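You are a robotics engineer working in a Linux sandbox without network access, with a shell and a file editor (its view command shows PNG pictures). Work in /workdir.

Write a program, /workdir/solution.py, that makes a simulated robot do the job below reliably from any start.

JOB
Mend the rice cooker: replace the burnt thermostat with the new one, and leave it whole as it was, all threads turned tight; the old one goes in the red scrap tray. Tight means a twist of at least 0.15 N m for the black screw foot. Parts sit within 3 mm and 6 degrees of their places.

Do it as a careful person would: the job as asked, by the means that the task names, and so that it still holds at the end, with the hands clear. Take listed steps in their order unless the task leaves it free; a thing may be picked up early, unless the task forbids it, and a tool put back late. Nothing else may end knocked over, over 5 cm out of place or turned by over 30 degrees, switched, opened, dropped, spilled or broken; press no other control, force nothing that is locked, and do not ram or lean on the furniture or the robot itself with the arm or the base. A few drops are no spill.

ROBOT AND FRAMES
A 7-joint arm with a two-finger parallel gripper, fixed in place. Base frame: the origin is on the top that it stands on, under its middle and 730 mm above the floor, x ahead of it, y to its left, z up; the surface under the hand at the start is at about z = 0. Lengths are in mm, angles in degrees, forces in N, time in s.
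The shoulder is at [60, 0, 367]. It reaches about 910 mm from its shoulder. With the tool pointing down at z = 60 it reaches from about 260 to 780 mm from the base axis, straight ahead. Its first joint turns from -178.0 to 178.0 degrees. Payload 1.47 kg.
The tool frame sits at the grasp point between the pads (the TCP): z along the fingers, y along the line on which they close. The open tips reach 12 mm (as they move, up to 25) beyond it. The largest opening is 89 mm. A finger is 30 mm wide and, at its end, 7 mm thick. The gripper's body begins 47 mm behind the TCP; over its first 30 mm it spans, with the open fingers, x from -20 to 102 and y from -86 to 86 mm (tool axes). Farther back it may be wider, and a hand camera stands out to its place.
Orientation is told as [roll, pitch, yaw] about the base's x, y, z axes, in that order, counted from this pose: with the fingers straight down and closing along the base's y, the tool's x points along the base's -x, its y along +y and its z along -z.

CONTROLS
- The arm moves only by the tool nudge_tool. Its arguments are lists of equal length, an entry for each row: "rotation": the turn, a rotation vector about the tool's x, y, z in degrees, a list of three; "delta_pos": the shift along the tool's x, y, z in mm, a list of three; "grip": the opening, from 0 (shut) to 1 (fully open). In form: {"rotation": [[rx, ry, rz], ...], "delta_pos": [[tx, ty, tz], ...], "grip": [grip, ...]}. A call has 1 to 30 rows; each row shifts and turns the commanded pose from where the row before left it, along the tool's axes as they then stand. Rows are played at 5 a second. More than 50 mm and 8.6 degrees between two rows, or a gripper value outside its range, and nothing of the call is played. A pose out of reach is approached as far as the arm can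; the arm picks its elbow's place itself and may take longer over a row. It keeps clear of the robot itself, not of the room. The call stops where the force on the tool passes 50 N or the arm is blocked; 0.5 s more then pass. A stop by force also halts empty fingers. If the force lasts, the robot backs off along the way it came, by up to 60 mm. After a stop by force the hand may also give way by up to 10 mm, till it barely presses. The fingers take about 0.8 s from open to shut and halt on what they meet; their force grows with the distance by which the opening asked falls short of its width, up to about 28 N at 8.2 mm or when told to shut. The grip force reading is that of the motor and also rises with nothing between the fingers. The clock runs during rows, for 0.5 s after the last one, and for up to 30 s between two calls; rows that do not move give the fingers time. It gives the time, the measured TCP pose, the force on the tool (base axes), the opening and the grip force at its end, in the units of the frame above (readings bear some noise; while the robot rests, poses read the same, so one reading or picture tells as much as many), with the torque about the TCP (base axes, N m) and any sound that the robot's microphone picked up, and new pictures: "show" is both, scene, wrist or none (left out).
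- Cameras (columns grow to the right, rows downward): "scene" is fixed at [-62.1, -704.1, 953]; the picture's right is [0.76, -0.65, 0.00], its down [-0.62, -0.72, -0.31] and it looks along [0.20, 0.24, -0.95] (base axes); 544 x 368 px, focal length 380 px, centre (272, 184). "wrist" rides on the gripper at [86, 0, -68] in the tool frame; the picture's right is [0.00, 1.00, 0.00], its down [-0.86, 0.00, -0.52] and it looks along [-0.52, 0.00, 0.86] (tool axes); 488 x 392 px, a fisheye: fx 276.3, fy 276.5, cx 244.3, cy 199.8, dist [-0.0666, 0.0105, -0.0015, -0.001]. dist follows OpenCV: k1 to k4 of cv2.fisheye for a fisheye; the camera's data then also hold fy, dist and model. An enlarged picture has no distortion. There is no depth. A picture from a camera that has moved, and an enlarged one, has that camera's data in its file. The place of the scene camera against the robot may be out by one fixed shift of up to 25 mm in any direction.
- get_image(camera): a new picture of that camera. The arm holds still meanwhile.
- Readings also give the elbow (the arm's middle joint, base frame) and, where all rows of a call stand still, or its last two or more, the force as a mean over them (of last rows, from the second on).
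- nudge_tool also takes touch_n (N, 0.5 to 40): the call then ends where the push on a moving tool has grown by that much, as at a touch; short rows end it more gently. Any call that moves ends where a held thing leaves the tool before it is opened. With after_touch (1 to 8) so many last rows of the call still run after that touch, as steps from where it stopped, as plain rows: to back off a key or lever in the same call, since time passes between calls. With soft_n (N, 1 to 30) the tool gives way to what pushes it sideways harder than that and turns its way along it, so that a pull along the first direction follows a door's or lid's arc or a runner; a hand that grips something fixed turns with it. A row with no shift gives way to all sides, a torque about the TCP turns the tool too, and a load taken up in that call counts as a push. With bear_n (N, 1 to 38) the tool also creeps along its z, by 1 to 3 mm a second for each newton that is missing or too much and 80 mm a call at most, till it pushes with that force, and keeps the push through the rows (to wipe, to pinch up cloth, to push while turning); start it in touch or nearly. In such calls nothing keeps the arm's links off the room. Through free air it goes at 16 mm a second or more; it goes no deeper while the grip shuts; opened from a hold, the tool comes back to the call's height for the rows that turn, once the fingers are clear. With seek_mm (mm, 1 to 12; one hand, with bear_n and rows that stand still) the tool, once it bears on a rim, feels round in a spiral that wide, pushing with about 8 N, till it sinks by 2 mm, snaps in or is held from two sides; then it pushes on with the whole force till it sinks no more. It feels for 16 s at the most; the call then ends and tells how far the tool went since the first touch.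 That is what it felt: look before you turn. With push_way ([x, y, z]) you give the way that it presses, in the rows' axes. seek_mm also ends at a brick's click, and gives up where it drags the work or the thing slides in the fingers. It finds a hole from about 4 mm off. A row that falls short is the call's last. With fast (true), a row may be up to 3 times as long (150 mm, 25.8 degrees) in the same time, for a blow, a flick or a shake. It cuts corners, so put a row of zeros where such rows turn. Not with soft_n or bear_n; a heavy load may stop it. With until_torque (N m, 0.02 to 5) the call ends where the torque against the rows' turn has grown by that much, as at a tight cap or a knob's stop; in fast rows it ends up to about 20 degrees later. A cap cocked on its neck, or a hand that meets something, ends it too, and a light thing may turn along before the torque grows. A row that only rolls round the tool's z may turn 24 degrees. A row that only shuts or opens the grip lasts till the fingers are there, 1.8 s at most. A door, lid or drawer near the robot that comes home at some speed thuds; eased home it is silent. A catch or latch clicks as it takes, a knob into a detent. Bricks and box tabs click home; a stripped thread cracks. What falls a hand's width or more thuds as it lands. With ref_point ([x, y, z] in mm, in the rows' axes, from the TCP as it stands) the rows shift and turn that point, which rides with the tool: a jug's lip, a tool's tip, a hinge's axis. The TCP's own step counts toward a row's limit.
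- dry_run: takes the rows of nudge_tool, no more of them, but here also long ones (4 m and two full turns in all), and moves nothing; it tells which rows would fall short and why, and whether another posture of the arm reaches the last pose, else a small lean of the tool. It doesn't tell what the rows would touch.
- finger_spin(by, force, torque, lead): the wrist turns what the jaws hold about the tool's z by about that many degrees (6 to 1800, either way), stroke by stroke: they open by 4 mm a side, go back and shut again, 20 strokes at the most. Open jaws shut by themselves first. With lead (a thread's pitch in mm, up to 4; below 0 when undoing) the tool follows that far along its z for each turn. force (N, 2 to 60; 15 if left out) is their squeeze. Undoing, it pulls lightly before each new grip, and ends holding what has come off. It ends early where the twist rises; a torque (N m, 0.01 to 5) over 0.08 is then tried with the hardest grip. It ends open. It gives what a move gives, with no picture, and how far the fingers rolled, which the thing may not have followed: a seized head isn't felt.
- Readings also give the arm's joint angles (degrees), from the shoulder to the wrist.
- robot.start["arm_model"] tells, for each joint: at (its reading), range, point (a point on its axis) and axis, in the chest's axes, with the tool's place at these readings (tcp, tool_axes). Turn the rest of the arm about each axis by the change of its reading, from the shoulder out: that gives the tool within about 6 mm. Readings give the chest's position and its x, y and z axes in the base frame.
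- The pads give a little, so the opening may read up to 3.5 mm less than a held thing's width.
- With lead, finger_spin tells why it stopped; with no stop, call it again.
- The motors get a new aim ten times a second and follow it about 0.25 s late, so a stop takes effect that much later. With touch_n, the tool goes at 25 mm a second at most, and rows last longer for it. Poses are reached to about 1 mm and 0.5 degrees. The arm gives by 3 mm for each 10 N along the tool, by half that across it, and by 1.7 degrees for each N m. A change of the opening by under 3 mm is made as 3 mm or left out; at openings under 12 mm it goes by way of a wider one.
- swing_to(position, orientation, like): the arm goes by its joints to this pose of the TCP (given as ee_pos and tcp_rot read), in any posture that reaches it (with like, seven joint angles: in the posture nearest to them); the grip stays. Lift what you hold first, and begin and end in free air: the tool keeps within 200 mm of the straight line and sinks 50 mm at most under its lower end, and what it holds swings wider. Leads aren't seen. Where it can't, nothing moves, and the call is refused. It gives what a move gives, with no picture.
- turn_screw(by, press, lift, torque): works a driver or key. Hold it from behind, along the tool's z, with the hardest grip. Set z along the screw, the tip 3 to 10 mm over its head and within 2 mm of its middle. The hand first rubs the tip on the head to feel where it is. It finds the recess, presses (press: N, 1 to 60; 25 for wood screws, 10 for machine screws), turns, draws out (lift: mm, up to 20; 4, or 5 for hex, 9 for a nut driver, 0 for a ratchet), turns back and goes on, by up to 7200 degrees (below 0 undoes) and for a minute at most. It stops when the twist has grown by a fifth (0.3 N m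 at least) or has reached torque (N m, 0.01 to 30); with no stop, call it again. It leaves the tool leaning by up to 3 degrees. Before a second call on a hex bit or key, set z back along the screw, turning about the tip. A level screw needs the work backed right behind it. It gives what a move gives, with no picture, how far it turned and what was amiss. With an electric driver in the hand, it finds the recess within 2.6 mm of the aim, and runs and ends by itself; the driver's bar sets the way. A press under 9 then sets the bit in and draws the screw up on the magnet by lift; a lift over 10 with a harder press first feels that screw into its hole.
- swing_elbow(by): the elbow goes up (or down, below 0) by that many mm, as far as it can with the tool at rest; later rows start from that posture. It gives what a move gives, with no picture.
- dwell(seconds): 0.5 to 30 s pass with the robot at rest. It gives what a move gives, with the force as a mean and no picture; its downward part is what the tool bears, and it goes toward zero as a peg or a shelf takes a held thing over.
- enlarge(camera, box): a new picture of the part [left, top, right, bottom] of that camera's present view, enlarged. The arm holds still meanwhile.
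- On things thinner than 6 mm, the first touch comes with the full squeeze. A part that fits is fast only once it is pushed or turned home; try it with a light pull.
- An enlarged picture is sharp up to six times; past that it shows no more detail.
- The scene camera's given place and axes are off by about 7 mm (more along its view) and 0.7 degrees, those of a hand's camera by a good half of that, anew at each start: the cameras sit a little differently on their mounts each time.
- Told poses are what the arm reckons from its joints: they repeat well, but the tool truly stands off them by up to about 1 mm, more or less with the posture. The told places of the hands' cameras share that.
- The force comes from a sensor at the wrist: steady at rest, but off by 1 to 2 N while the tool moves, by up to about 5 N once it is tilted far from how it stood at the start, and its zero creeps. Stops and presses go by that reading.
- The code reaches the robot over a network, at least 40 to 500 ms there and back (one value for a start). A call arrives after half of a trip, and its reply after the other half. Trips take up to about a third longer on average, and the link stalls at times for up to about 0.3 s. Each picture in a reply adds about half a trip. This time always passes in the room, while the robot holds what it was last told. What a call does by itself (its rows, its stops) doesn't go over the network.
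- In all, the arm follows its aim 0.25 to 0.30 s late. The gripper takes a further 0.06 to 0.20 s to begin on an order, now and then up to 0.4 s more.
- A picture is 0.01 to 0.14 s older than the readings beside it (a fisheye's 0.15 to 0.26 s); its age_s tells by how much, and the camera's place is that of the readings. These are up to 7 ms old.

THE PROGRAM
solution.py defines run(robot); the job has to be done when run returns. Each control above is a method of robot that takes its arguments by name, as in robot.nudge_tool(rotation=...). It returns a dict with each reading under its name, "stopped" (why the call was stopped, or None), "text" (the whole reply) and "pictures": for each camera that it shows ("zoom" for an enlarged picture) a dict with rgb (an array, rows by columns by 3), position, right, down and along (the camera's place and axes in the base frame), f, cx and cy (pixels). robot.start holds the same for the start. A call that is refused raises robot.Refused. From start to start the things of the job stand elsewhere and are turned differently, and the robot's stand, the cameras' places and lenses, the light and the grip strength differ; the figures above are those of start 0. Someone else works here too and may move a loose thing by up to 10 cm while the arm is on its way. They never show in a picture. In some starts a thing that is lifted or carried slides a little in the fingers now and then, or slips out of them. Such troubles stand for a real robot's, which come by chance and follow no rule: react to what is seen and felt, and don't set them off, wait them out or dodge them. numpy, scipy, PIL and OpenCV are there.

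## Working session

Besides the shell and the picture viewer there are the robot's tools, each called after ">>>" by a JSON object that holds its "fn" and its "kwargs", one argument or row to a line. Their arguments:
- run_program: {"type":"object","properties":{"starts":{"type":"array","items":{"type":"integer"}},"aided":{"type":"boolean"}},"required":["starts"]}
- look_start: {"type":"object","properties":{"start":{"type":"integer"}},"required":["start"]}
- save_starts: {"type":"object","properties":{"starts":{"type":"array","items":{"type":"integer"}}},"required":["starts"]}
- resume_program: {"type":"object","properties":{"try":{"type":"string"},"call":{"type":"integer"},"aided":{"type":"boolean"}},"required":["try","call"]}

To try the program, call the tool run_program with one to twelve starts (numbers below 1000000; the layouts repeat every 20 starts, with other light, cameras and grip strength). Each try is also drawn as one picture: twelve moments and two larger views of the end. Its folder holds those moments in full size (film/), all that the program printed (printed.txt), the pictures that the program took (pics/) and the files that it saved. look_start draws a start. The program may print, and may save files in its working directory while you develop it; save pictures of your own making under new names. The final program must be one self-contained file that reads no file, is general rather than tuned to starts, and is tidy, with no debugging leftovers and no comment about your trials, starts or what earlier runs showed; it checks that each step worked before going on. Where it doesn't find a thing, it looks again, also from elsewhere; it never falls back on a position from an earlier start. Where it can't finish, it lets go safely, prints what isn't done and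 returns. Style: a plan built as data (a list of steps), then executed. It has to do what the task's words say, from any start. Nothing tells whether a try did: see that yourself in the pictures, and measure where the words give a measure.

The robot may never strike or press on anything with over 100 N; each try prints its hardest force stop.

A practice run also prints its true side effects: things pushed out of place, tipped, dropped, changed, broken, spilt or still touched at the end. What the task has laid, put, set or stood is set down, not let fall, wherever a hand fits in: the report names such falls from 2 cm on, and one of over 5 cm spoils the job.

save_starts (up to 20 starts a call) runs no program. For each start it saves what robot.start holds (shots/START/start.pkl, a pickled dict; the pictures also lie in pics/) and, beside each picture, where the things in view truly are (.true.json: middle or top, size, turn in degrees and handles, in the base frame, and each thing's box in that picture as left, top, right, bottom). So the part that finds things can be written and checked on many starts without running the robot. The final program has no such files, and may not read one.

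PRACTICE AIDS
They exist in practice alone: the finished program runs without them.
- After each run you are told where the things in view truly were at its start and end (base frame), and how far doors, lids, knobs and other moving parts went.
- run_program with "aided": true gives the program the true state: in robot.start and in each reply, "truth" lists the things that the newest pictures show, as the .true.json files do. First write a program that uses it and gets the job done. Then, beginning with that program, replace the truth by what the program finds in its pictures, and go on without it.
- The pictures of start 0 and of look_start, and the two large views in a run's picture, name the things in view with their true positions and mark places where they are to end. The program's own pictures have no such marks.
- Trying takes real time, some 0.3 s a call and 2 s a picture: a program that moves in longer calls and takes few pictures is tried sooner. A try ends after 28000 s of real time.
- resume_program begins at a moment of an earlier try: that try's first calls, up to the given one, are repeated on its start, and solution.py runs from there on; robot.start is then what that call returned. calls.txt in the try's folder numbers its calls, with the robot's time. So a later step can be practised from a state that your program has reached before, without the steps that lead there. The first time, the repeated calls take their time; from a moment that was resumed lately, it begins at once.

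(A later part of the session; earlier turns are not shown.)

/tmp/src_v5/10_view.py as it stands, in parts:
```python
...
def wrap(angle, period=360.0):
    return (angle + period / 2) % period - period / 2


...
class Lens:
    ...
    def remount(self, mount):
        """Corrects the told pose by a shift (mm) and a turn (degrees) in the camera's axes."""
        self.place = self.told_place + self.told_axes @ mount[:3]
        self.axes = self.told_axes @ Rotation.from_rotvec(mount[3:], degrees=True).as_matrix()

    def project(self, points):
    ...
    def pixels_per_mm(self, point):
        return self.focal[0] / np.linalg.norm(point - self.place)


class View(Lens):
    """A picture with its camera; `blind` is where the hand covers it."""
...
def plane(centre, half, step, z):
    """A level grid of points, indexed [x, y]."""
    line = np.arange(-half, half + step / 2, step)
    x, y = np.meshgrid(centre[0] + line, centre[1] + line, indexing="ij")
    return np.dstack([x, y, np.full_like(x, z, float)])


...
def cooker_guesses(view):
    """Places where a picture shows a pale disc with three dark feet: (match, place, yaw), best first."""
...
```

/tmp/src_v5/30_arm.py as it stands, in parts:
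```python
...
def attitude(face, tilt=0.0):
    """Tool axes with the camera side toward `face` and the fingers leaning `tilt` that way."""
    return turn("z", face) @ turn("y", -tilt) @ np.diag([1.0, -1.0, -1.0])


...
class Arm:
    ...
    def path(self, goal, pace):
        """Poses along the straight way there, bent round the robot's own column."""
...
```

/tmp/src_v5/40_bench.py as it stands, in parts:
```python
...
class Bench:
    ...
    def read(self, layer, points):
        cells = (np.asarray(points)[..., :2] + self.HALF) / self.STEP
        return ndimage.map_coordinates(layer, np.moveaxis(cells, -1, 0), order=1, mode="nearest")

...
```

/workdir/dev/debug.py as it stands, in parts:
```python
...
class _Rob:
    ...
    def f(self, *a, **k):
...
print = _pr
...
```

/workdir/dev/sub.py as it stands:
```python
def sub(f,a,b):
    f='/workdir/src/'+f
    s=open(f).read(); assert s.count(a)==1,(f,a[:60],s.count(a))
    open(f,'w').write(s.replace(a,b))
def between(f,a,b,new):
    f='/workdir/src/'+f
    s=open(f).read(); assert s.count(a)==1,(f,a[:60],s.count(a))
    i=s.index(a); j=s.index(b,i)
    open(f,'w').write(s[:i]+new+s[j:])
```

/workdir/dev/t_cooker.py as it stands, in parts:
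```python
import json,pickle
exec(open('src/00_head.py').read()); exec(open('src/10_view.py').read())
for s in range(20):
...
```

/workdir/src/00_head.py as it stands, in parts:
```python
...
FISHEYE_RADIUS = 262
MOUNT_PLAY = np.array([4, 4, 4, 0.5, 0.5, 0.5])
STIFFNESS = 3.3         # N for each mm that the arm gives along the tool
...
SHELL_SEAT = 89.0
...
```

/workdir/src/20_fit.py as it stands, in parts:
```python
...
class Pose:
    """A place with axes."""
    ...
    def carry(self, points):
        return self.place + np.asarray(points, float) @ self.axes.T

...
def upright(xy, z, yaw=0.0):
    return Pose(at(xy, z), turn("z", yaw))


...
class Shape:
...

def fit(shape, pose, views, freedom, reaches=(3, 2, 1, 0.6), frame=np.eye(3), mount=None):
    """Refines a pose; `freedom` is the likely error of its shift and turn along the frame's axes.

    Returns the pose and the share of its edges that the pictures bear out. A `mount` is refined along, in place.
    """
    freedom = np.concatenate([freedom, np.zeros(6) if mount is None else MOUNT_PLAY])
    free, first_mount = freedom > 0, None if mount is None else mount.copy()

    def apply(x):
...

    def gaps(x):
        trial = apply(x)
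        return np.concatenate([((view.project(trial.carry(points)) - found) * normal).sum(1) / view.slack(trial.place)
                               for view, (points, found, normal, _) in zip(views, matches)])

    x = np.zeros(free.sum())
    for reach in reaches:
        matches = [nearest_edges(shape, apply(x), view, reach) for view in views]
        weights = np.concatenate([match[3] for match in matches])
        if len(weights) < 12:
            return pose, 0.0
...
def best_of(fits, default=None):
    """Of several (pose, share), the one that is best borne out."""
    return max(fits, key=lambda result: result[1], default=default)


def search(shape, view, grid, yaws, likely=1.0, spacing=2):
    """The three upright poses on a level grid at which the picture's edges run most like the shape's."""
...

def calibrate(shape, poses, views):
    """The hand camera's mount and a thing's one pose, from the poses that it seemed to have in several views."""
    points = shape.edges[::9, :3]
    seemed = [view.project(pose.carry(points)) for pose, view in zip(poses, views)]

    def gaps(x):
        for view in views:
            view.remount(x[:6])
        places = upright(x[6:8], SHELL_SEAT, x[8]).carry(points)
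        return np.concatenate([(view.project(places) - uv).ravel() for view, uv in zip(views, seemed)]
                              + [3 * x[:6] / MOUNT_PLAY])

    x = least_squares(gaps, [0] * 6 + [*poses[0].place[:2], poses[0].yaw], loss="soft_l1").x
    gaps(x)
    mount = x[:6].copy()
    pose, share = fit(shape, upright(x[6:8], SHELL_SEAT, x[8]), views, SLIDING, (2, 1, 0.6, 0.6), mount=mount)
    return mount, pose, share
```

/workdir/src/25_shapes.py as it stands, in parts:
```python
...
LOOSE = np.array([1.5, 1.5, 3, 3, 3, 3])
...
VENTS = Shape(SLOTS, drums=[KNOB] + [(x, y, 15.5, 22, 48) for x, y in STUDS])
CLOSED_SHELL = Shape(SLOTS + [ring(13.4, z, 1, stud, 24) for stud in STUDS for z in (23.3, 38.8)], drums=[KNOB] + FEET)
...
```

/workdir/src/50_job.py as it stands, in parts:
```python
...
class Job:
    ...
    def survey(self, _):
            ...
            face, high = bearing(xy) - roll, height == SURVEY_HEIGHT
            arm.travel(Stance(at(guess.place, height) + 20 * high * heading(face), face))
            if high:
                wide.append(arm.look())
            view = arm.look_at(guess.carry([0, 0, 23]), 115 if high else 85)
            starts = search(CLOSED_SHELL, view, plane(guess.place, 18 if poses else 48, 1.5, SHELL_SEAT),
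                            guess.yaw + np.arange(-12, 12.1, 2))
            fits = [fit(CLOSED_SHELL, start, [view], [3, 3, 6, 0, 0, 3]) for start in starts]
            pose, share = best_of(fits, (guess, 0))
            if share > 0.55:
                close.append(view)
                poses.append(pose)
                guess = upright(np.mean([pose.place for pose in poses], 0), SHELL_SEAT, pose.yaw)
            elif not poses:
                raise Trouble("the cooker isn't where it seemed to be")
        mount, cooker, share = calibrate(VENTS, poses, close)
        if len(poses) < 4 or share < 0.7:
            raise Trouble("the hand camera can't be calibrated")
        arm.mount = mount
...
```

View /tmp/m.png

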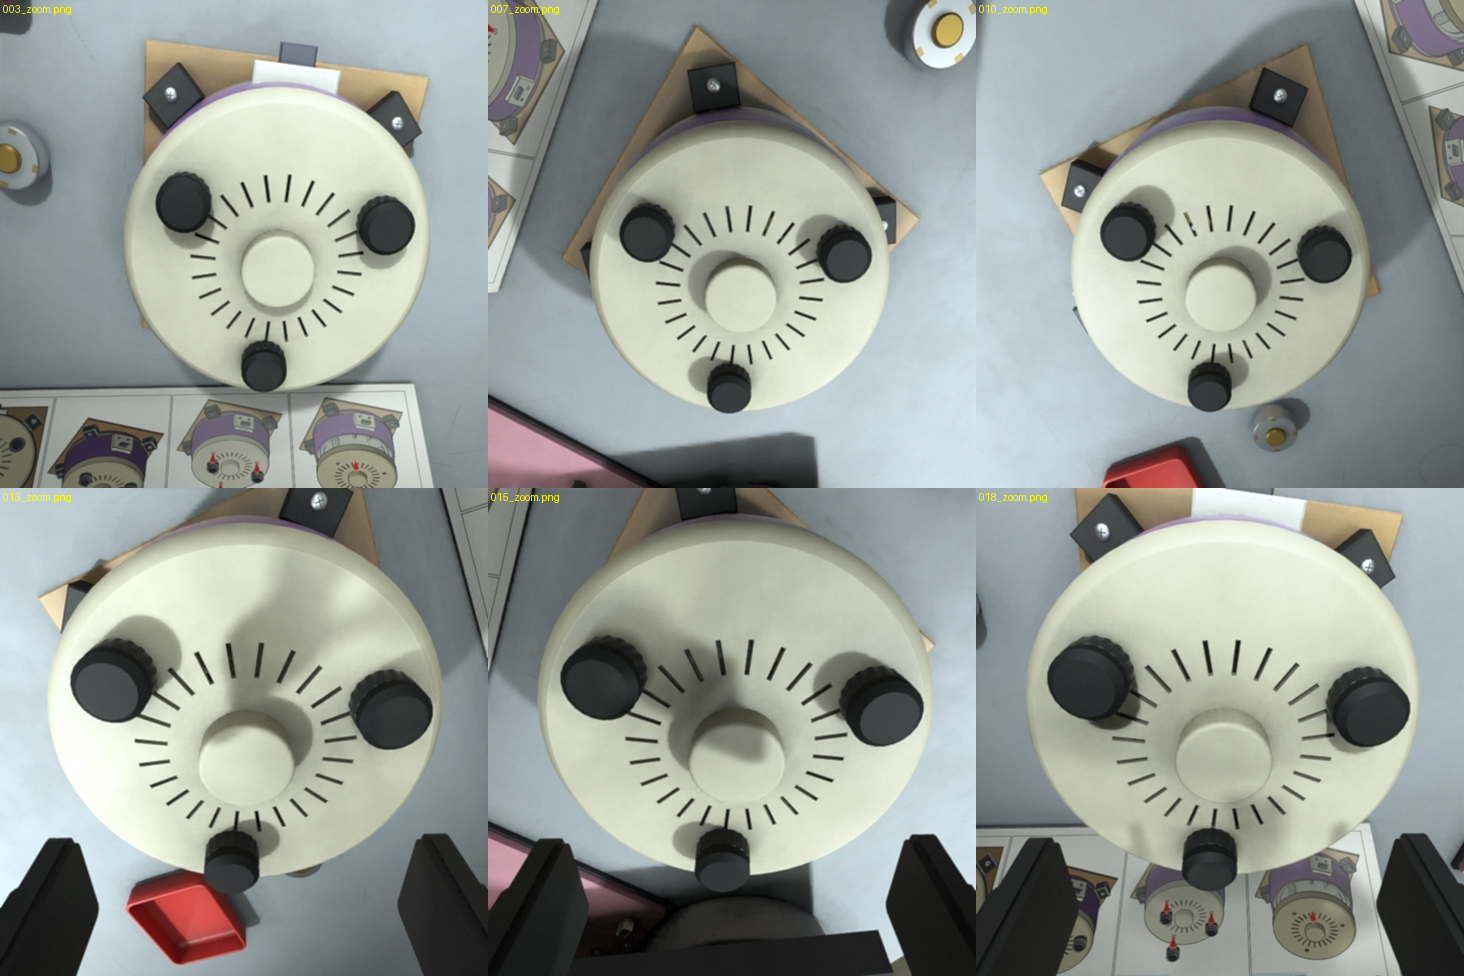

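```bash
cd /workdir && cat runs/034_start212/pics/003_zoom.json; cat > dev/cal.py <<'E'
import sys,json,glob,os,re,pickle,numpy as np
from PIL import Image
np.set_printoptions(precision=2,suppress=True,linewidth=160)
src=''.join(open(f).read() for f in sorted(glob.glob('/workdir/src/*.py')))
exec(src)
def pic(f):
    d=json.load(open(f[:-4]+'.json')); d=d.get('camera',d) if isinstance(d.get('camera'),dict) else d
    d=dict(d); d['rgb']=np.array(Image.open(f).convert('RGB')); return d
def survey_pics(run):
    fs=sorted(glob.glob(f'/workdir/runs/{run}/pics/*_zoom.png'),key=lambda f:int(os.path.basename(f).split('_')[0]))
    return [pic(f) for f in fs[:6]]
E
cat > /tmp/t.py <<'E'
exec(open('/workdir/dev/cal.py').read())
P=survey_pics('034_start212')
guess=upright((360,-40),SHELL_SEAT,48)
poses=[];close=[]
for p in P:
    view=View(p)
    starts = search(CLOSED_SHELL, view, plane(guess.place, 18 if poses else 48, 1.5, SHELL_SEAT), guess.yaw + np.arange(-12, 12.1, 2))
    fits = [fit(CLOSED_SHELL, start, [view], [3, 3, 6, 0, 0, 3]) for start in starts]
    print([(f[0].place,round(f[0].yaw,1),round(f[1],2)) for f in fits])
    pose,share=best_of(fits); poses.append(pose); close.append(view)
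    guess = upright(np.mean([pose.place for pose in poses], 0), SHELL_SEAT, pose.yaw)
m,c,s=calibrate(VENTS,poses,close); print(m,c.place,c.yaw,s)
E
python /tmp/t.py
```

```text
{"position": [306.3, -127.3, 397.8], "right": [-0.7875, 0.6164, 0.0026], "down": [0.5283, 0.6729, 0.5178], "along": [0.3175, 0.4091, -0.8555], "f": 521.8, "cx": 250.0, "cy": 376.0, "age_s": 0.186}[(array([354.06, -40.87,  95.1 ]), 45.6, 0.9), (array([367.02, -45.53,  88.78]), 58.3, 0.2), (array([372.73, -47.11,  87.38]), 61.8, 0.08)]
[(array([347.86, -42.14,  95.53]), 45.6, 0.89), (array([369.16, -38.25,  93.72]), 55.3, 0.09), (array([336.61, -28.54,  86.51]), 33.4, 0.13)]
[(array([351.61, -47.02,  95.59]), 45.5, 0.9), (array([349.15, -33.02,  90.25]), 54.6, 0.13), (array([339.84, -32.6 ,  89.1 ]), 58.0, 0.13)]
[(array([352.39, -46.34,  95.46]), 45.6, 0.85), (array([357.47, -61.81,  89.38]), 45.7, 0.16), (array([344.68, -63.87,  84.12]), 33.9, 0.15)]
[(array([349.21, -44.61,  95.16]), 45.6, 0.82), (array([360.03, -43.32,  88.23]), 34.6, 0.12), (array([335.1 , -31.03,  88.56]), 36.3, 0.13)]
[(array([352.32, -42.19,  95.31]), 45.5, 0.82), (array([336.96, -26.25,  86.56]), 33.8, 0.11), (array([364.38, -60.89,  88.26]), 45.1, 0.11)]
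[-5.44 -3.84  4.44  0.43  1.7  -2.61] [351.31 -44.09  89.  ] 48.65132722637331 0.8925437331199646
```

```bash
cd /workdir && cp -r src /tmp/src_v6 && cat > /tmp/t.py <<'E'
exec(open('/workdir/dev/cal.py').read())
runs=[os.path.basename(r) for r in sorted(glob.glob('/workdir/runs/0[23][2-6]_*')) if r.split('/')[-1][:3] in ('024','026','032','033')]
from multiprocessing import Pool
def prep(run):
    P=survey_pics(run)
    d=pic(f'/workdir/runs/{run}/pics/000_scene.png')
    v=View(P[3])
    # the cooker is under the tool in the 4th picture
    fs=sorted(glob.glob(f'/workdir/runs/{run}/pics/*_wrist.png'))
    best=max((g for f in fs[1:4] for g in cooker_guesses(View(pic(f)))),key=lambda g:g[0])
    guess=upright(best[1],SHELL_SEAT,best[2]); poses=[];close=[]
    for p in P:
        view=View(p)
        starts = search(CLOSED_SHELL, view, plane(guess.place, 18 if poses else 48, 1.5, SHELL_SEAT), guess.yaw + np.arange(-12, 12.1, 2))
        pose,share=best_of([fit(CLOSED_SHELL, start, [view], [3, 3, 6, 0, 0, 3]) for start in starts],(guess,0))
        if share>0.55:
            poses.append((pose.place,pose.axes)); close.append(p)
            guess = upright(np.mean([q[0] for q in poses], 0), SHELL_SEAT, pose.yaw)
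    return run,poses,close
with Pool(8) as pool: R=pool.map(prep,runs)
pickle.dump(R,open('/tmp/surveys.pkl','wb'))
print(len(R),[len(r[1]) for r in R])
E
time python /tmp/t.py
python - <<'E'
exec(open('/workdir/dev/sub.py').read())
sub('src/00_head.py','MOUNT_PLAY = np.array([4, 4, 4, 0.5, 0.5, 0.5])','MOUNT_PLAY = np.array([4, 4, 4, 0.5, 0.5, 0])   # the camera\'s roll looks just like a turn of the cooker; it stays as told')
E
grep -n "MOUNT_PLAY" src/*.py; cat dev/sub.py
```

```text
48 [6, 6, 6, 6, 6, 6, 6, 6, 6, 6, 6, 6, 6, 6, 6, 6, 6, 6, 6, 6, 6, 6, 6, 6, 6, 6, 6, 6, 6, 6, 6, 6, 6, 6, 6, 6, 6, 6, 6, 6, 6, 6, 6, 6, 6, 6, 6, 6]
src/00_head.py:50:MOUNT_PLAY = np.array([4, 4, 4, 0.5, 0.5, 0.5])
src/20_fit.py:128:    freedom = np.concatenate([freedom, np.zeros(6) if mount is None else MOUNT_PLAY])
src/20_fit.py:203:                              + [3 * x[:6] / MOUNT_PLAY])
def sub(f,a,b):
    f='/workdir/src/'+f
    s=open(f).read(); assert s.count(a)==1,(f,a[:60],s.count(a))
    open(f,'w').write(s.replace(a,b))
def between(f,a,b,new):
    f='/workdir/src/'+f
    s=open(f).read(); assert s.count(a)==1,(f,a[:60],s.count(a))
    i=s.index(a); j=s.index(b,i)
    open(f,'w').write(s[:i]+new+s[j:])
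real	0m44.939s
user	1m25.268s
sys	0m2.597s
Traceback (most recent call last):
  File "<stdin>", line 2, in <module>
  File "<string>", line 3, in sub
FileNotFoundError: [Errno 2] No such file or directory: '/workdir/src/src/00_head.py'
```

```bash
cd /workdir && python - <<'E'
exec(open('/workdir/dev/sub.py').read())
sub('00_head.py','MOUNT_PLAY = np.array([4, 4, 4, 0.5, 0.5, 0.5])','MOUNT_PLAY = np.array([4, 4, 4, 0.5, 0.5, 0])   # a roll of the camera can\'t be told from a turn of the cooker')
between('20_fit.py','    def gaps(x):\n        for view in views:\n            view.remount(x[:6])','    pose, share = fit(shape, upright(x[6:8]','''    def gaps(x):
        for view in views:
            view.remount(x[:6] * MOUNT_PLAY)
        places = upright(x[6:8], SHELL_SEAT, x[8]).carry(points)
        return np.concatenate([(view.project(places) - uv).ravel() for view, uv in zip(views, seemed)] + [3 * x[:6]])

    x = least_squares(gaps, [0] * 6 + [*poses[0].place[:2], poses[0].yaw], loss="soft_l1").x
    gaps(x)
    mount = x[:6] * MOUNT_PLAY
''')
E
cat > /tmp/t2.py <<'E'
exec(open('/workdir/dev/cal.py').read())
R=pickle.load(open('/tmp/surveys.pkl','rb'))
from multiprocessing import Pool
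def one(r):
    global MOUNT_PLAY
    run,poses,close=r; out=[]
    for mp in ([4,4,4,.5,.5,.5],[4,4,4,.5,.5,0]):
        MOUNT_PLAY=np.array(mp)
        views=[View(p) for p in close]
        m,c,s=calibrate(VENTS,[Pose(*p) for p in poses],views)
        each=[fit(VENTS,c,[v],[2,2,3,0,0,2])[0] for v in views]
        out.append((m,c.place,wrap(c.yaw,15),s,max(np.linalg.norm(e.place-c.place) for e in each)))
    return run,out
with Pool(8) as pool: O=pool.map(one,R)
for run,(a,b) in O: print(run[-3:],f'yaw {a[2]:5.2f} -> {b[2]:5.2f}  share {a[3]:.2f} {b[3]:.2f} scatter {a[4]:.2f} {b[4]:.2f}',b[0],(b[1]-a[1])[:2])
for k in (0,1): print(np.std([o[1][k][2] for o in O]),np.abs([o[1][k][2] for o in O]).max())
E
time python /tmp/t2.py
```

```text
124 yaw  0.63 -> -0.18  share 0.99 0.99 scatter 0.53 0.56 [-2.74 -2.93  6.45  0.06 -0.73  0.  ] [-0.03 -0.  ]
125 yaw -0.16 ->  0.28  share 0.93 0.93 scatter 0.44 0.45 [ 1.98 -2.25 -8.27 -0.1   0.25  0.  ] [ 0.01 -0.02]
126 yaw -0.43 -> -0.09  share 1.00 0.99 scatter 0.44 0.37 [-0.61 -0.7  -8.97  0.17 -0.15  0.  ] [ 0.01 -0.02]
127 yaw -0.37 ->  0.32  share 0.95 0.95 scatter 0.48 0.50 [-0.83 -0.07 -0.2   0.19  0.41  0.  ] [-0.  0.]
128 yaw  1.31 ->  0.88  share 0.99 0.99 scatter 0.40 0.45 [ 3.44 -0.57 -1.31  0.25  0.07  0.  ] [0.   0.02]
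129 yaw  0.20 ->  0.26  share 0.99 0.99 scatter 0.26 0.27 [ 0.06 -4.31 -1.31 -0.27  0.44  0.  ] [-0.  0.]
130 yaw  0.28 -> -0.13  share 1.00 1.00 scatter 0.50 0.52 [-0.08 -3.92 -7.55  0.31 -0.05  0.  ] [-0.01  0.02]
131 yaw  0.28 ->  0.30  share 1.00 1.00 scatter 0.27 0.30 [-0.98 -5.05  5.23 -0.27 -0.01  0.  ] [0. 0.]
133 yaw -0.60 -> -0.90  share 0.99 0.99 scatter 0.37 0.33 [ 2.3  -1.22 -1.61  0.12 -0.63  0.  ] [ 0.02 -0.01]
137 yaw  0.27 -> -0.02  share 0.99 0.99 scatter 0.44 0.41 [ 0.14 -2.05  2.81  0.23 -0.04  0.  ] [0.01 0.  ]
138 yaw -0.66 -> -0.36  share 0.98 0.99 scatter 0.61 0.64 [ 0.97 -2.57  1.48 -0.09 -0.26  0.  ] [-0.01 -0.01]
142 yaw -0.09 -> -0.53  share 1.00 1.00 scatter 0.30 0.28 [-2.35  1.38 -3.51  0.32 -0.09  0.  ] [-0.01  0.01]
140 yaw  0.36 ->  0.17  share 1.00 1.00 scatter 0.40 0.47 [-2.78 -3.25 -4.98 -0.14  0.22  0.  ] [-0.  0.]
141 yaw -0.37 -> -0.36  share 1.00 1.00 scatter 0.29 0.29 [-3.11 -5.44 -1.37 -0.08 -0.09  0.  ] [ 0. -0.]
143 yaw -0.29 ->  0.07  share 1.00 1.00 scatter 0.35 0.33 [-4.48 -1.62 -4.55 -0.04 -0.23  0.  ] [ 0. -0.]
144 yaw -0.29 -> -0.27  share 0.99 0.99 scatter 0.48 0.46 [ 1.91  0.07 -2.71  0.43  0.09  0.  ] [-0. -0.]
145 yaw  0.11 -> -0.06  share 0.92 0.92 scatter 1.05 1.02 [ 2.04 -0.03 -3.66  0.28  0.29  0.  ] [-0.01 -0.02]
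146 yaw -0.01 ->  0.26  share 0.95 0.95 scatter 0.43 0.45 [ 2.25 -0.13 -4.2   0.05 -0.11  0.  ] [-0. -0.]
147 yaw -0.23 ->  0.25  share 0.98 0.98 scatter 0.47 0.46 [-6.73 -3.28 -5.44  0.23  0.08  0.  ] [ 0.   -0.01]
148 yaw  0.65 ->  0.40  share 1.00 1.00 scatter 0.49 0.50 [-0.61  1.99  6.17 -0.14 -0.24  0.  ] [-0.    0.01]
149 yaw  0.20 -> -0.23  share 0.99 0.99 scatter 0.51 0.56 [-3.7  -3.49 -3.03  0.43 -0.15  0.  ] [-0.03  0.02]
150 yaw  0.20 ->  0.05  share 0.98 0.98 scatter 0.37 0.37 [ 2.17 -0.88  3.56 -0.16 -0.1   0.  ] [-0.  0.]
151 yaw  1.07 -> -0.38  share 0.99 0.96 scatter 0.44 0.52 [-1.34 -1.4   4.14  0.22 -0.64  0.  ] [-0.08 -0.01]
152 yaw -0.10 ->  0.36  share 1.00 0.99 scatter 0.36 0.40 [ 0.83 -0.67  3.52 -0.15  0.26  0.  ] [ 0.02 -0.01]
200 yaw -0.32 -> -0.44  share 0.99 0.99 scatter 0.40 0.39 [-0.37 -2.04  3.08 -0.21 -0.23  0.  ] [-0.  0.]
201 yaw  0.07 ->  0.01  share 0.96 0.96 scatter 0.54 0.53 [-2.81 -1.87  1.09  0.03  0.5   0.  ] [0. 0.]
202 yaw  0.18 -> -0.10  share 0.99 0.99 scatter 0.23 0.27 [-3.63  0.4   2.38 -0.09  0.35  0.  ] [-0. -0.]
203 yaw  0.06 -> -0.06  share 1.00 1.00 scatter 0.42 0.43 [-3.43  1.09 -0.65  0.41 -0.04  0.  ] [-0. -0.]
204 yaw  0.53 ->  0.24  share 0.99 0.99 scatter 0.65 0.65 [ 3.28  0.1  -6.5   0.4  -0.14  0.  ] [0.   0.01]
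205 yaw  0.47 ->  0.17  share 0.99 0.99 scatter 0.68 0.60 [-3.11 -1.87 10.96  0.   -0.32  0.  ] [-0.01 -0.01]
206 yaw  0.41 ->  0.38  share 1.00 1.00 scatter 0.44 0.43 [ 0.74 -3.76 -8.9  -0.26  0.38  0.  ] [0. 0.]
207 yaw  0.66 ->  0.10  share 0.98 0.98 scatter 0.41 0.41 [-1.24 -2.68  0.23  0.39  0.01  0.  ] [-0.02  0.01]
208 yaw  0.01 -> -0.06  share 0.98 0.99 scatter 0.70 0.62 [-0.17 -0.89  1.82  0.26 -0.    0.  ] [ 0. -0.]
209 yaw -0.03 ->  0.23  share 0.99 1.00 scatter 0.30 0.29 [-0.69 -0.63 -5.9   0.03 -0.01  0.  ] [-0. -0.]
210 yaw -0.20 -> -0.02  share 0.99 0.99 scatter 0.37 0.34 [-1.37 -2.03  2.27  0.12  0.06  0.  ] [ 0.   -0.01]
211 yaw  0.54 ->  0.71  share 1.00 1.00 scatter 0.73 0.70 [-1.58 -1.52 -1.83  0.16  0.06  0.  ] [-0.  0.]
212 yaw  3.79 ->  0.74  share 0.87 0.76 scatter 0.56 1.06 [-2.38 -3.11  4.46  0.62  0.64  0.  ] [-0.09  0.33]
213 yaw -0.02 ->  0.10  share 0.99 0.99 scatter 0.69 0.68 [-1.08 -3.58 -6.74 -0.43 -0.07  0.  ] [ 0. -0.]
214 yaw  0.70 -> -0.03  share 1.00 1.00 scatter 0.42 0.50 [ 2.4   3.79 -5.26  0.09  0.01  0.  ] [-0.01 -0.02]
215 yaw  0.19 ->  0.14  share 1.00 1.00 scatter 0.40 0.33 [ 0.66 -4.48  1.41 -0.23  0.22  0.  ] [0. 0.]
216 yaw  0.39 ->  0.80  share 0.97 0.97 scatter 0.60 0.58 [-0.77 -2.99  2.97 -0.16  0.28  0.  ] [0.   0.01]
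217 yaw -0.34 -> -0.42  share 0.83 0.83 scatter 0.82 0.82 [-0.   -2.62  3.31 -0.01 -0.18  0.  ] [-0.  0.]
218 yaw  0.84 ->  0.18  share 0.89 0.88 scatter 0.90 0.90 [-4.3   1.39  1.13  0.19 -0.08  0.  ] [-0.01 -0.01]
219 yaw  0.48 ->  0.17  share 0.99 0.99 scatter 0.47 0.46 [-4.43 -0.1  -9.67  0.02 -0.07  0.  ] [0.01 0.01]
220 yaw  0.18 ->  0.07  share 0.99 0.99 scatter 0.26 0.26 [  1.04   5.98 -10.52  -0.01   0.35   0.  ] [0.   0.01]
221 yaw  0.35 -> -0.23  share 1.00 1.00 scatter 0.48 0.50 [ 4.61 -0.72 -5.32  0.03 -0.23  0.  ] [-0.01  0.01]
222 yaw -0.61 -> -0.68  share 0.96 0.96 scatter 0.54 0.57 [-1.19 -1.63  0.69 -0.54  0.03  0.  ] [-0.  0.]
223 yaw -0.85 -> -0.25  share 0.97 0.96 scatter 0.33 0.34 [ 3.53 -2.96  1.43 -0.41 -0.39  0.  ] [-0.   -0.02]
0.6887123320191278 3.788525357923291
0.36008407386024194 0.8972261867972406
real	0m10.760s
user	0m18.719s
sys	0m2.080s
```

```bash
cd /workdir && cat > /tmp/t3.py <<'E'
exec(open('/workdir/dev/cal.py').read())
R={r[0][-3:]:r for r in pickle.load(open('/tmp/surveys.pkl','rb'))}
for k in sys.argv[1:]:
    run,poses,close=R[k]
    print(run)
    for (pl,ax),p in zip(poses,close):
        v=View(p)
        pose,s=fit(VENTS,Pose(pl,ax),[v],[5,5,8,5,5,5],(2,1,.6,.6,.6))
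        cam=Pose(v.told_place,v.told_axes)
        n=pose.axes[:,2]; tool=attitude(math.degrees(math.atan2(-v.told_axes[1,2],-v.told_axes[0,2])))
        print('  ',pose.place,f'yaw {pose.yaw:.2f} lean {pose.lean:.2f} normal in tool {np.degrees(n@tool)[:2]} share {s:.2f} grain {v.grain:.3f}')
    for mp in ([4,4,4,.5,.5,0],[4,4,4,3,3,0]):
        MOUNT_PLAY=np.array(mp)
        views=[View(p) for p in close]
        m,c,s=calibrate(VENTS,[Pose(*p) for p in poses],views)
        print(m,c.place,c.yaw,s,[round(fit(VENTS,c,[v],[.01,.01,0,0,0,0],(0.6,))[1],2) for v in views])
E
python /tmp/t3.py 212 217 218 213 151; cat runs/034_start212/pics/000_wrist.json; echo; cat start0/pics/000_wrist.json
```

```text
033_start212
   [354.28 -40.57  94.76] yaw 45.47 lean 0.78 normal in tool [0.75 0.2 ] share 1.00 grain 0.058
   [347.7  -41.84  95.39] yaw 45.47 lean 0.80 normal in tool [0.56 0.58] share 1.00 grain 0.064
   [351.45 -47.26  95.53] yaw 45.44 lean 0.67 normal in tool [0.38 0.56] share 1.00 grain 0.062
   [352.34 -46.6   95.48] yaw 45.37 lean 0.70 normal in tool [0.44 0.55] share 1.00 grain 0.074
   [349.11 -44.37  95.17] yaw 45.44 lean 0.72 normal in tool [0.51 0.51] share 1.00 grain 0.071
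   [352.38 -42.04  95.3 ] yaw 45.51 lean 0.65 normal in tool [0.64 0.12] share 1.00 grain 0.062
[-2.38 -3.11  4.46  0.62  0.64  0.  ] [351.26 -43.75  89.  ] 45.73788475191218 0.7634959816932678 [0.73, 0.99, 1.0, 0.31, 0.66, 0.91]
[-2.4  -3.09  4.48  0.62  0.64  0.  ] [351.26 -43.75  89.  ] 45.73808962756813 0.7653453350067139 [0.73, 0.99, 1.0, 0.29, 0.67, 0.9]
033_start217
   [ 267.56 -380.7    92.46] yaw -0.36 lean 0.13 normal in tool [0.09 0.09] share 1.00 grain 0.096
   [ 265.55 -381.63   92.73] yaw -0.41 lean 0.39 normal in tool [-0.21 -0.32] share 1.00 grain 0.094
   [ 267.1  -383.09   92.88] yaw -0.39 lean 0.42 normal in tool [ 0.34 -0.24] share 1.00 grain 0.097
   [ 267.31 -381.96   93.15] yaw -0.30 lean 0.39 normal in tool [ 0.23 -0.31] share 1.00 grain 0.106
   [ 266.36 -380.59   92.84] yaw -0.25 lean 0.40 normal in tool [-0.25 -0.31] share 1.00 grain 0.111
   [ 267.72 -380.52   92.89] yaw -0.27 lean 0.09 normal in tool [0.06 0.07] share 0.99 grain 0.110
[-0.   -2.62  3.31 -0.01 -0.18  0.  ] [ 266.93 -381.28   89.  ] -0.41670570072955837 0.8309457302093506 [0.92, 0.95, 0.62, 0.97, 0.64, 0.88]
[-0.   -2.62  3.31 -0.01 -0.18  0.  ] [ 266.93 -381.28   89.  ] -0.4170189610940372 0.83186274766922 [0.92, 0.95, 0.62, 0.97, 0.63, 0.88]
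033_start218
   [ 264.89 -226.68   89.76] yaw 0.18 lean 0.16 normal in tool [0.14 0.09] share 1.00 grain 0.079
   [ 263.72 -234.4    89.42] yaw 0.20 lean 0.11 normal in tool [ 0.02 -0.1 ] share 1.00 grain 0.084
   [ 271.74 -231.74   89.39] yaw 0.19 lean 0.21 normal in tool [ 0.14 -0.16] share 1.00 grain 0.080
   [ 271.61 -230.85   89.51] yaw 0.22 lean 0.25 normal in tool [ 0.12 -0.21] share 1.00 grain 0.093
   [ 263.57 -234.33   89.85] yaw 0.23 lean 0.21 normal in tool [-0.04 -0.2 ] share 1.00 grain 0.097
   [ 264.7  -226.62   89.59] yaw 0.22 lean 0.11 normal in tool [0.06 0.08] share 0.99 grain 0.086
[-4.3   1.39  1.13  0.19 -0.08  0.  ] [ 266.82 -230.74   89.  ] 0.17563315351094275 0.8824579119682312 [0.98, 1.0, 1.0, 1.0, 0.35, 0.99]
[-4.3   1.39  1.13  0.19 -0.08  0.  ] [ 266.82 -230.74   89.  ] 0.17607061247866673 0.8843017816543579 [0.97, 1.0, 1.0, 1.0, 0.35, 0.99]
033_start213
   [535.09 265.99  83.65] yaw 90.15 lean 0.34 normal in tool [-0.3  -0.16] share 1.00 grain 0.066
   [527.42 263.35  83.47] yaw 90.17 lean 0.46 normal in tool [-0.44 -0.12] share 1.00 grain 0.065
   [528.99 271.37  83.53] yaw 90.16 lean 0.26 normal in tool [-0.26 -0.05] share 1.00 grain 0.061
   [529.32 272.05  84.9 ] yaw 90.14 lean 0.28 normal in tool [-0.28  0.01] share 1.00 grain 0.070
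   [526.49 262.83  83.74] yaw 90.13 lean 0.46 normal in tool [-0.44 -0.16] share 1.00 grain 0.075
   [535.72 265.56  84.23] yaw 90.09 lean 0.37 normal in tool [-0.36 -0.11] share 1.00 grain 0.076
[-1.08 -3.58 -6.74 -0.43 -0.07  0.  ] [530.5  266.93  89.  ] 90.09878052039893 0.9879392981529236 [1.0, 1.0, 1.0, 0.99, 0.98, 1.0]
[-1.08 -3.58 -6.73 -0.43 -0.07  0.  ] [530.5  266.93  89.  ] 90.09818325476836 0.990712583065033 [1.0, 1.0, 1.0, 0.99, 0.97, 1.0]
026_start151
   [595.95 219.08  93.34] yaw 74.98 lean 0.81 normal in tool [ 0.22 -0.78] share 1.00 grain 0.085
   [594.64 210.42  93.6 ] yaw 75.01 lean 0.63 normal in tool [ 0.08 -0.62] share 1.00 grain 0.082
   [588.18 216.11  94.09] yaw 75.01 lean 0.56 normal in tool [ 0.26 -0.49] share 1.00 grain 0.088
   [589.53 214.8   93.91] yaw 74.98 lean 0.54 normal in tool [ 0.27 -0.47] share 1.00 grain 0.089
   [594.64 211.79  93.54] yaw 74.98 lean 0.58 normal in tool [ 0.07 -0.58] share 1.00 grain 0.091
   [594.83 217.7   93.44] yaw 74.92 lean 0.78 normal in tool [ 0.24 -0.74] share 1.00 grain 0.097
[-1.34 -1.4   4.14  0.22 -0.64  0.  ] [592.9  214.98  89.  ] 74.61780460849057 0.963960587978363 [0.96, 1.0, 0.88, 1.0, 0.97, 0.98]
[-1.35 -1.4   4.16  0.23 -0.64  0.  ] [592.9  214.98  89.  ] 74.61893659789888 0.963032066822052 [0.96, 1.0, 0.89, 1.0, 0.97, 0.97]
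{"position": [111.8, -324.0, 398.2], "right": [-0.001, 1.0, 0.003], "down": [0.8553, -0.0007, 0.518], "along": [0.518, 0.0031, -0.8553], "f": 276.3, "cx": 244.3, "cy": 199.8, "fy": 276.5, "dist": [-0.0666, 0.0105, -0.0015, -0.001], "model": "fisheye", "age_s": 0.206}
{"position": [-106.8, -473.7, 454.3], "right": [-0.0001, 1.0, -0.0033], "down": [0.8555, 0.0018, 0.5177], "along": [0.5177, -0.0028, -0.8555], "f": 276.3, "cx": 244.3, "cy": 199.8, "fy": 276.5, "dist": [-0.0666, 0.0105, -0.0015, -0.001], "model": "fisheye", "age_s": 0.205}
```

```bash
cd /workdir && cat > /tmp/t4.py <<'E'
exec(open('/workdir/dev/cal.py').read())
R=pickle.load(open('/tmp/surveys.pkl','rb'))
from multiprocessing import Pool
def calibrate2(poses, views):
    points = VENTS.edges[::9, :3]
    seemed = [view.project(pose.carry(points)) for pose, view in zip(poses, views)]
    def gaps(x):
        places = upright(x[5:7], SHELL_SEAT, x[7]).carry(points)
        for view in views:
            view.remount(np.append(x[:5], 0))
        return np.concatenate([(view.project(places) - uv).ravel() / view.pixels_per_mm(places[0]) for view, uv in zip(views, seemed)])
    r = least_squares(gaps, [0] * 5 + [*poses[0].place[:2], poses[0].yaw]); x=r.x
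    return np.append(x[:5],0), upright(x[5:7], SHELL_SEAT, x[7]), np.abs(gaps(x)).max()
def one(r):
    run,poses,close=r; out=[]
    for way in (0,1):
        views=[View(p) for p in close]
        if way==0: m,c,s=calibrate(VENTS,[Pose(*p) for p in poses],views)
        else:
            fs=[fit(VENTS,Pose(*p),[v],LOOSE,(1,0.6)) for p,v in zip(poses,views)]
            m,c,s=calibrate2([f[0] for f in fs],views); s=(s,min(f[1] for f in fs))
        each=[fit(VENTS,c,[v],[2,2,3,0,0,2])[0] for v in views]
        out.append((m,c.place,wrap(c.yaw,15),s,max(np.linalg.norm(e.place-c.place) for e in each)))
    return run,out
with Pool(8) as pool: O=pool.map(one,R)
for run,(a,b) in O: print(run[-3:],f'yaw {a[2]:5.2f} -> {b[2]:5.2f}  worst {b[3][0]:.2f} minshare {b[3][1]:.2f} scatter {a[4]:.2f} {b[4]:.2f}',b[0]-a[0],(b[1]-a[1])[:2])
for k in (0,1): print(np.std([o[1][k][2] for o in O]),np.abs([o[1][k][2] for o in O]).max(), np.mean([o[1][k][4] for o in O]))
E
time python /tmp/t4.py
```

```text
124 yaw -0.18 -> -0.19  worst 0.27 minshare 1.00 scatter 0.56 0.50 [-0.06 -0.02 -0.07 -0.01  0.01  0.  ] [-0.01 -0.01]
125 yaw  0.28 ->  0.27  worst 0.43 minshare 0.99 scatter 0.45 0.50 [-0.04 -0.01 -0.05 -0.    0.01  0.  ] [0.01 0.06]
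126 yaw -0.09 -> -0.09  worst 0.24 minshare 0.99 scatter 0.37 0.39 [ 0.01  0.02 -0.03  0.01 -0.    0.  ] [-0.01 -0.01]
127 yaw  0.32 ->  0.32  worst 0.39 minshare 0.99 scatter 0.50 0.42 [-0.02 -0.09 -0.15 -0.03  0.    0.  ] [ 0.   -0.01]
128 yaw  0.88 ->  0.86  worst 0.36 minshare 0.99 scatter 0.45 0.38 [-0.01  0.01 -0.05  0.    0.    0.  ] [-0.01  0.02]
129 yaw  0.26 ->  0.26  worst 0.21 minshare 0.99 scatter 0.27 0.27 [ 0.    0.01 -0.02  0.   -0.    0.  ] [0.02 0.01]
130 yaw -0.13 -> -0.12  worst 0.30 minshare 0.99 scatter 0.52 0.50 [ 0.01 -0.01 -0.04 -0.   -0.    0.  ] [-0.02  0.01]
131 yaw  0.30 ->  0.29  worst 0.16 minshare 0.99 scatter 0.30 0.22 [-0.06 -0.02 -0.07 -0.    0.01  0.  ] [-0.02 -0.01]
133 yaw -0.90 -> -0.89  worst 0.29 minshare 1.00 scatter 0.33 0.35 [-0.03  0.02  0.03  0.    0.01  0.  ] [0.01 0.01]
137 yaw -0.02 -> -0.02  worst 0.18 minshare 0.99 scatter 0.41 0.45 [ 0.01  0.   -0.05 -0.   -0.    0.  ] [0.01 0.01]
138 yaw -0.36 -> -0.36  worst 0.28 minshare 0.99 scatter 0.64 0.46 [ 0.04 -0.09 -0.18 -0.03 -0.01  0.  ] [-0.01 -0.03]
142 yaw -0.53 -> -0.53  worst 0.16 minshare 1.00 scatter 0.28 0.30 [ 0.03 -0.01 -0.04 -0.   -0.01  0.  ] [-0.02  0.01]
140 yaw  0.17 ->  0.18  worst 0.17 minshare 0.99 scatter 0.47 0.31 [ 0.02 -0.01 -0.14 -0.   -0.    0.  ] [-0.01 -0.01]
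141 yaw -0.36 -> -0.35  worst 0.22 minshare 1.00 scatter 0.29 0.27 [-0.05 -0.03  0.   -0.01  0.01  0.  ] [ 0.01 -0.01]
143 yaw  0.07 ->  0.07  worst 0.20 minshare 1.00 scatter 0.33 0.31 [-0.    0.   -0.01  0.    0.    0.  ] [ 0.   -0.01]
144 yaw -0.27 -> -0.28  worst 0.25 minshare 0.99 scatter 0.46 0.32 [ 0.01 -0.04 -0.08 -0.01 -0.    0.  ] [-0.02  0.02]
145 yaw -0.06 -> -0.05  worst 0.63 minshare 1.00 scatter 1.02 0.85 [ 0.03 -0.1  -0.2  -0.03 -0.01  0.  ] [0.03 0.01]
146 yaw  0.26 ->  0.25  worst 0.42 minshare 0.99 scatter 0.45 0.41 [ 0.09  0.02 -0.08  0.   -0.02  0.  ] [ 0.01 -0.01]
147 yaw  0.25 ->  0.25  worst 0.34 minshare 1.00 scatter 0.46 0.36 [-0.06 -0.06 -0.08 -0.01  0.01  0.  ] [-0.02 -0.01]
148 yaw  0.40 ->  0.40  worst 0.26 minshare 1.00 scatter 0.50 0.41 [-0.04 -0.04 -0.08 -0.01  0.01  0.  ] [-0.01 -0.01]
149 yaw -0.23 -> -0.22  worst 0.30 minshare 1.00 scatter 0.56 0.47 [-0.02 -0.07 -0.12 -0.02  0.01  0.  ] [-0.03 -0.04]
150 yaw  0.05 ->  0.05  worst 0.30 minshare 1.00 scatter 0.37 0.35 [ 0.02 -0.03 -0.14 -0.01 -0.    0.  ] [-0.   -0.03]
151 yaw -0.38 -> -0.36  worst 0.45 minshare 1.00 scatter 0.52 0.48 [ 0.02  0.07 -0.04  0.02 -0.    0.  ] [-0.01  0.06]
152 yaw  0.36 ->  0.37  worst 0.21 minshare 0.99 scatter 0.40 0.31 [-0.04  0.03 -0.03  0.01  0.01  0.  ] [0.02 0.01]
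200 yaw -0.44 -> -0.44  worst 0.26 minshare 1.00 scatter 0.39 0.34 [ 0.02  0.   -0.02 -0.   -0.    0.  ] [ 0.01 -0.02]
201 yaw  0.01 ->  0.02  worst 0.43 minshare 1.00 scatter 0.53 0.43 [-0.02  0.01 -0.18  0.    0.    0.  ] [ 0.02 -0.  ]
202 yaw -0.10 -> -0.10  worst 0.19 minshare 0.98 scatter 0.27 0.29 [-0.05 -0.01 -0.08 -0.    0.01  0.  ] [0.01 0.  ]
203 yaw -0.06 -> -0.06  worst 0.28 minshare 0.99 scatter 0.43 0.37 [ 0.01 -0.   -0.06 -0.   -0.    0.  ] [-0.02  0.04]
204 yaw  0.24 ->  0.24  worst 0.30 minshare 1.00 scatter 0.65 0.65 [-0.01  0.04  0.06  0.01 -0.    0.  ] [-0.01  0.03]
205 yaw  0.17 ->  0.17  worst 0.18 minshare 0.99 scatter 0.60 0.54 [-0.05  0.02 -0.07  0.    0.01  0.  ] [0.02 0.  ]
206 yaw  0.38 ->  0.38  worst 0.27 minshare 1.00 scatter 0.43 0.48 [-0.02  0.04 -0.04  0.01  0.    0.  ] [0.01 0.  ]
207 yaw  0.10 ->  0.10  worst 0.33 minshare 1.00 scatter 0.41 0.39 [-0.07  0.03  0.07  0.01  0.01  0.  ] [-0.   -0.02]
208 yaw -0.06 -> -0.06  worst 0.31 minshare 0.99 scatter 0.62 0.51 [ 0.05 -0.01 -0.14 -0.01 -0.01  0.  ] [-0.    0.01]
209 yaw  0.23 ->  0.23  worst 0.26 minshare 1.00 scatter 0.29 0.37 [-0.01  0.02 -0.    0.01  0.    0.  ] [0.01 0.  ]
210 yaw -0.02 -> -0.02  worst 0.29 minshare 0.99 scatter 0.34 0.36 [-0.04  0.    0.02  0.    0.01  0.  ] [ 0.   -0.01]
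211 yaw  0.71 ->  0.71  worst 0.25 minshare 1.00 scatter 0.70 0.67 [-0.02  0.01 -0.05  0.    0.    0.  ] [-0.01  0.02]
212 yaw  0.74 ->  0.74  worst 0.77 minshare 1.00 scatter 1.06 0.71 [ 0.2  -0.41 -0.19 -0.07 -0.06  0.  ] [-0.02 -0.1 ]
213 yaw  0.10 ->  0.10  worst 0.35 minshare 1.00 scatter 0.68 0.82 [ 0.01 -0.02 -0.15 -0.01 -0.    0.  ] [ 0.02 -0.02]
214 yaw -0.03 -> -0.03  worst 0.30 minshare 1.00 scatter 0.50 0.45 [-0.04 -0.04 -0.04 -0.01  0.01  0.  ] [-0.03 -0.03]
215 yaw  0.14 ->  0.15  worst 0.16 minshare 1.00 scatter 0.33 0.34 [-0.01  0.   -0.1  -0.    0.    0.  ] [-0.   -0.02]
216 yaw  0.80 ->  0.80  worst 0.45 minshare 1.00 scatter 0.58 0.59 [-0.09  0.11 -0.11  0.04  0.03  0.  ] [ 0.06 -0.02]
217 yaw -0.42 -> -0.43  worst 0.65 minshare 0.99 scatter 0.82 0.70 [ 0.04 -0.02 -0.27  0.01 -0.01  0.  ] [-0.04 -0.08]
218 yaw  0.18 ->  0.18  worst 0.67 minshare 0.99 scatter 0.90 0.58 [-0.14 -0.53 -0.02 -0.1   0.03  0.  ] [-0.1 -0. ]
219 yaw  0.17 ->  0.17  worst 0.25 minshare 1.00 scatter 0.46 0.45 [ 0.    0.   -0.04  0.   -0.    0.  ] [0.02 0.02]
220 yaw  0.07 ->  0.07  worst 0.18 minshare 0.99 scatter 0.26 0.23 [-0.01  0.02 -0.04  0.    0.    0.  ] [0.01 0.02]
221 yaw -0.23 -> -0.22  worst 0.23 minshare 1.00 scatter 0.50 0.47 [-0.01  0.03 -0.02  0.01  0.    0.  ] [0.01 0.03]
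222 yaw -0.68 -> -0.67  worst 0.37 minshare 0.99 scatter 0.57 0.39 [-0.05  0.   -0.2   0.    0.01  0.  ] [-0.    0.01]
223 yaw -0.25 -> -0.26  worst 0.32 minshare 0.99 scatter 0.34 0.26 [-0.03 -0.02 -0.13 -0.01  0.01  0.  ] [0.01 0.02]
0.36008407386024194 0.8972261867972406 0.4910934356699634
0.35801208214945063 0.8865332191059849 0.43760692634696086
real	0m9.515s
user	0m16.616s
sys	0m1.758s
```

```bash
cd /workdir && python - <<'E'
exec(open('/workdir/dev/sub.py').read())
sub('00_head.py',"MOUNT_PLAY = np.array([4, 4, 4, 0.5, 0.5, 0])   # a roll of the camera can't be told from a turn of the cooker\n","")
between('20_fit.py','def fit(shape, pose, views','    def gaps(x):\n        trial','''def fit(shape, pose, views, freedom, reaches=(3, 2, 1, 0.6), frame=np.eye(3)):
    """Refines a pose; `freedom` is the likely error of its shift and turn along the frame's axes.

    Returns the pose and the share of its edges that the pictures bear out.
    """
    freedom = np.array(freedom, float)
    free = freedom > 0

    def apply(x):
        change = np.zeros(6)
        change[free] = x * freedom[free]
        turned = Rotation.from_rotvec(frame @ change[3:], degrees=True).as_matrix()
        return Pose(pose.place + frame @ change[:3], turned @ pose.axes)

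''')
s=open('/workdir/src/20_fit.py').read()
i=s.index('def calibrate(')
s=s[:i]+'''def calibrate(shape, poses, views):
    """From the poses that the shell seemed to have in several views: the camera's mount, the shell's one pose, and
    how far the views still disagree. A roll of the camera looks just like a turn of the shell, so it stays as told.
    """
    points = shape.edges[::9, :3]
    seemed = [view.project(pose.carry(points)) for pose, view in zip(poses, views)]

    def unpack(x):
        return np.append(x[:5], 0), upright(x[5:7], SHELL_SEAT, x[7])

    def gaps(x):
        mount, pose = unpack(x)
        for view in views:
            view.remount(mount)
        return np.concatenate([(view.project(pose.carry(points)) - uv).ravel() / view.pixels_per_mm(pose.place)
                               for view, uv in zip(views, seemed)])

    solved = least_squares(gaps, [0] * 5 + [*poses[0].place[:2], poses[0].yaw])
    return *unpack(solved.x), np.abs(solved.fun).max()
'''
open('/workdir/src/20_fit.py','w').write(s)
sub('50_job.py','''            pose, share = best_of(fits, (guess, 0))
            if share > 0.55:
                close.append(view)''','''            pose, share = fit(VENTS, best_of(fits, (guess, 0))[0], [view], LOOSE, (1, 0.6))
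            if share > 0.8 and best_of(fits)[1] > 0.55:
                close.append(view)''')
E
tail -c 300 src/20_fit.py; python - <<'E'
import re
L=open('/workdir/runs/033_start223/calls.txt').read().splitlines()
import glob,os
fs=sorted(glob.glob('/workdir/runs/033_start223/pics/*.png'),key=lambda f:int(os.path.basename(f).split('_')[0]))
fs=[f for f in fs if not os.path.basename(f).startswith('000_')]
ps=[l for l in L if 'enlarge' in l or 'get_image' in l]
print(len(fs),len(ps))
for l,f in list(zip(ps,fs))[38:100]: print(l.split()[0],l.split()[1],os.path.basename(f)[:-4],end=' | ')
E
```

```text
p.concatenate([(view.project(pose.carry(points)) - uv).ravel() / view.pixels_per_mm(pose.place)
                               for view, uv in zip(views, seemed)])

    solved = least_squares(gaps, [0] * 5 + [*poses[0].place[:2], poses[0].yaw])
    return *unpack(solved.x), np.abs(solved.fun).max()
109 109
316 504.6 361_zoom | 320 509.9 365_zoom | 331 525.6 377_zoom | 332 525.9 378_zoom | 341 539.0 388_zoom | 342 539.2 389_zoom | 344 540.8 391_zoom | 345 541.0 392_zoom | 349 546.8 396_zoom | 360 570.6 408_zoom | 367 583.2 415_zoom | 378 598.8 426_zoom | 379 599.0 428_zoom | 383 605.3 432_zoom | 384 605.7 433_wrist | 385 606.0 434_zoom | 386 606.4 435_zoom | 387 606.8 436_zoom | 390 610.9 439_wrist | 391 611.4 440_zoom | 392 611.8 441_zoom | 393 612.1 442_zoom | 396 618.6 445_wrist | 397 619.1 446_zoom | 398 619.4 447_zoom | 399 619.8 448_zoom | 401 624.4 450_wrist | 402 624.9 451_zoom | 406 630.2 455_zoom | 416 646.2 466_zoom | 417 646.4 467_zoom | 425 657.1 475_zoom | 426 657.3 476_zoom | 430 663.9 480_zoom | 439 676.7 490_zoom | 440 676.9 491_zoom | 457 696.6 508_zoom | 458 696.9 509_zoom | 460 698.4 511_zoom | 461 698.6 512_zoom | 465 703.8 517_zoom | 473 715.8 525_zoom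 | 482 730.0 534_zoom | 483 730.2 535_zoom | 485 732.1 537_zoom | 486 732.3 538_zoom | 487 732.6 539_zoom | 491 739.1 543_zoom | 499 751.1 552_zoom | 500 751.4 553_zoom | 506 759.5 559_zoom | 555 853.3 610_zoom | 556 853.5 611_zoom | 558 855.4 613_zoom | 559 855.6 614_zoom | 560 855.9 615_zoom | 564 861.3 619_zoom | 574 876.9 630_zoom | 575 877.1 631_zoom | 622 967.5 680_zoom | 623 967.7 681_zoom | 625 969.5 683_zoom | 
```

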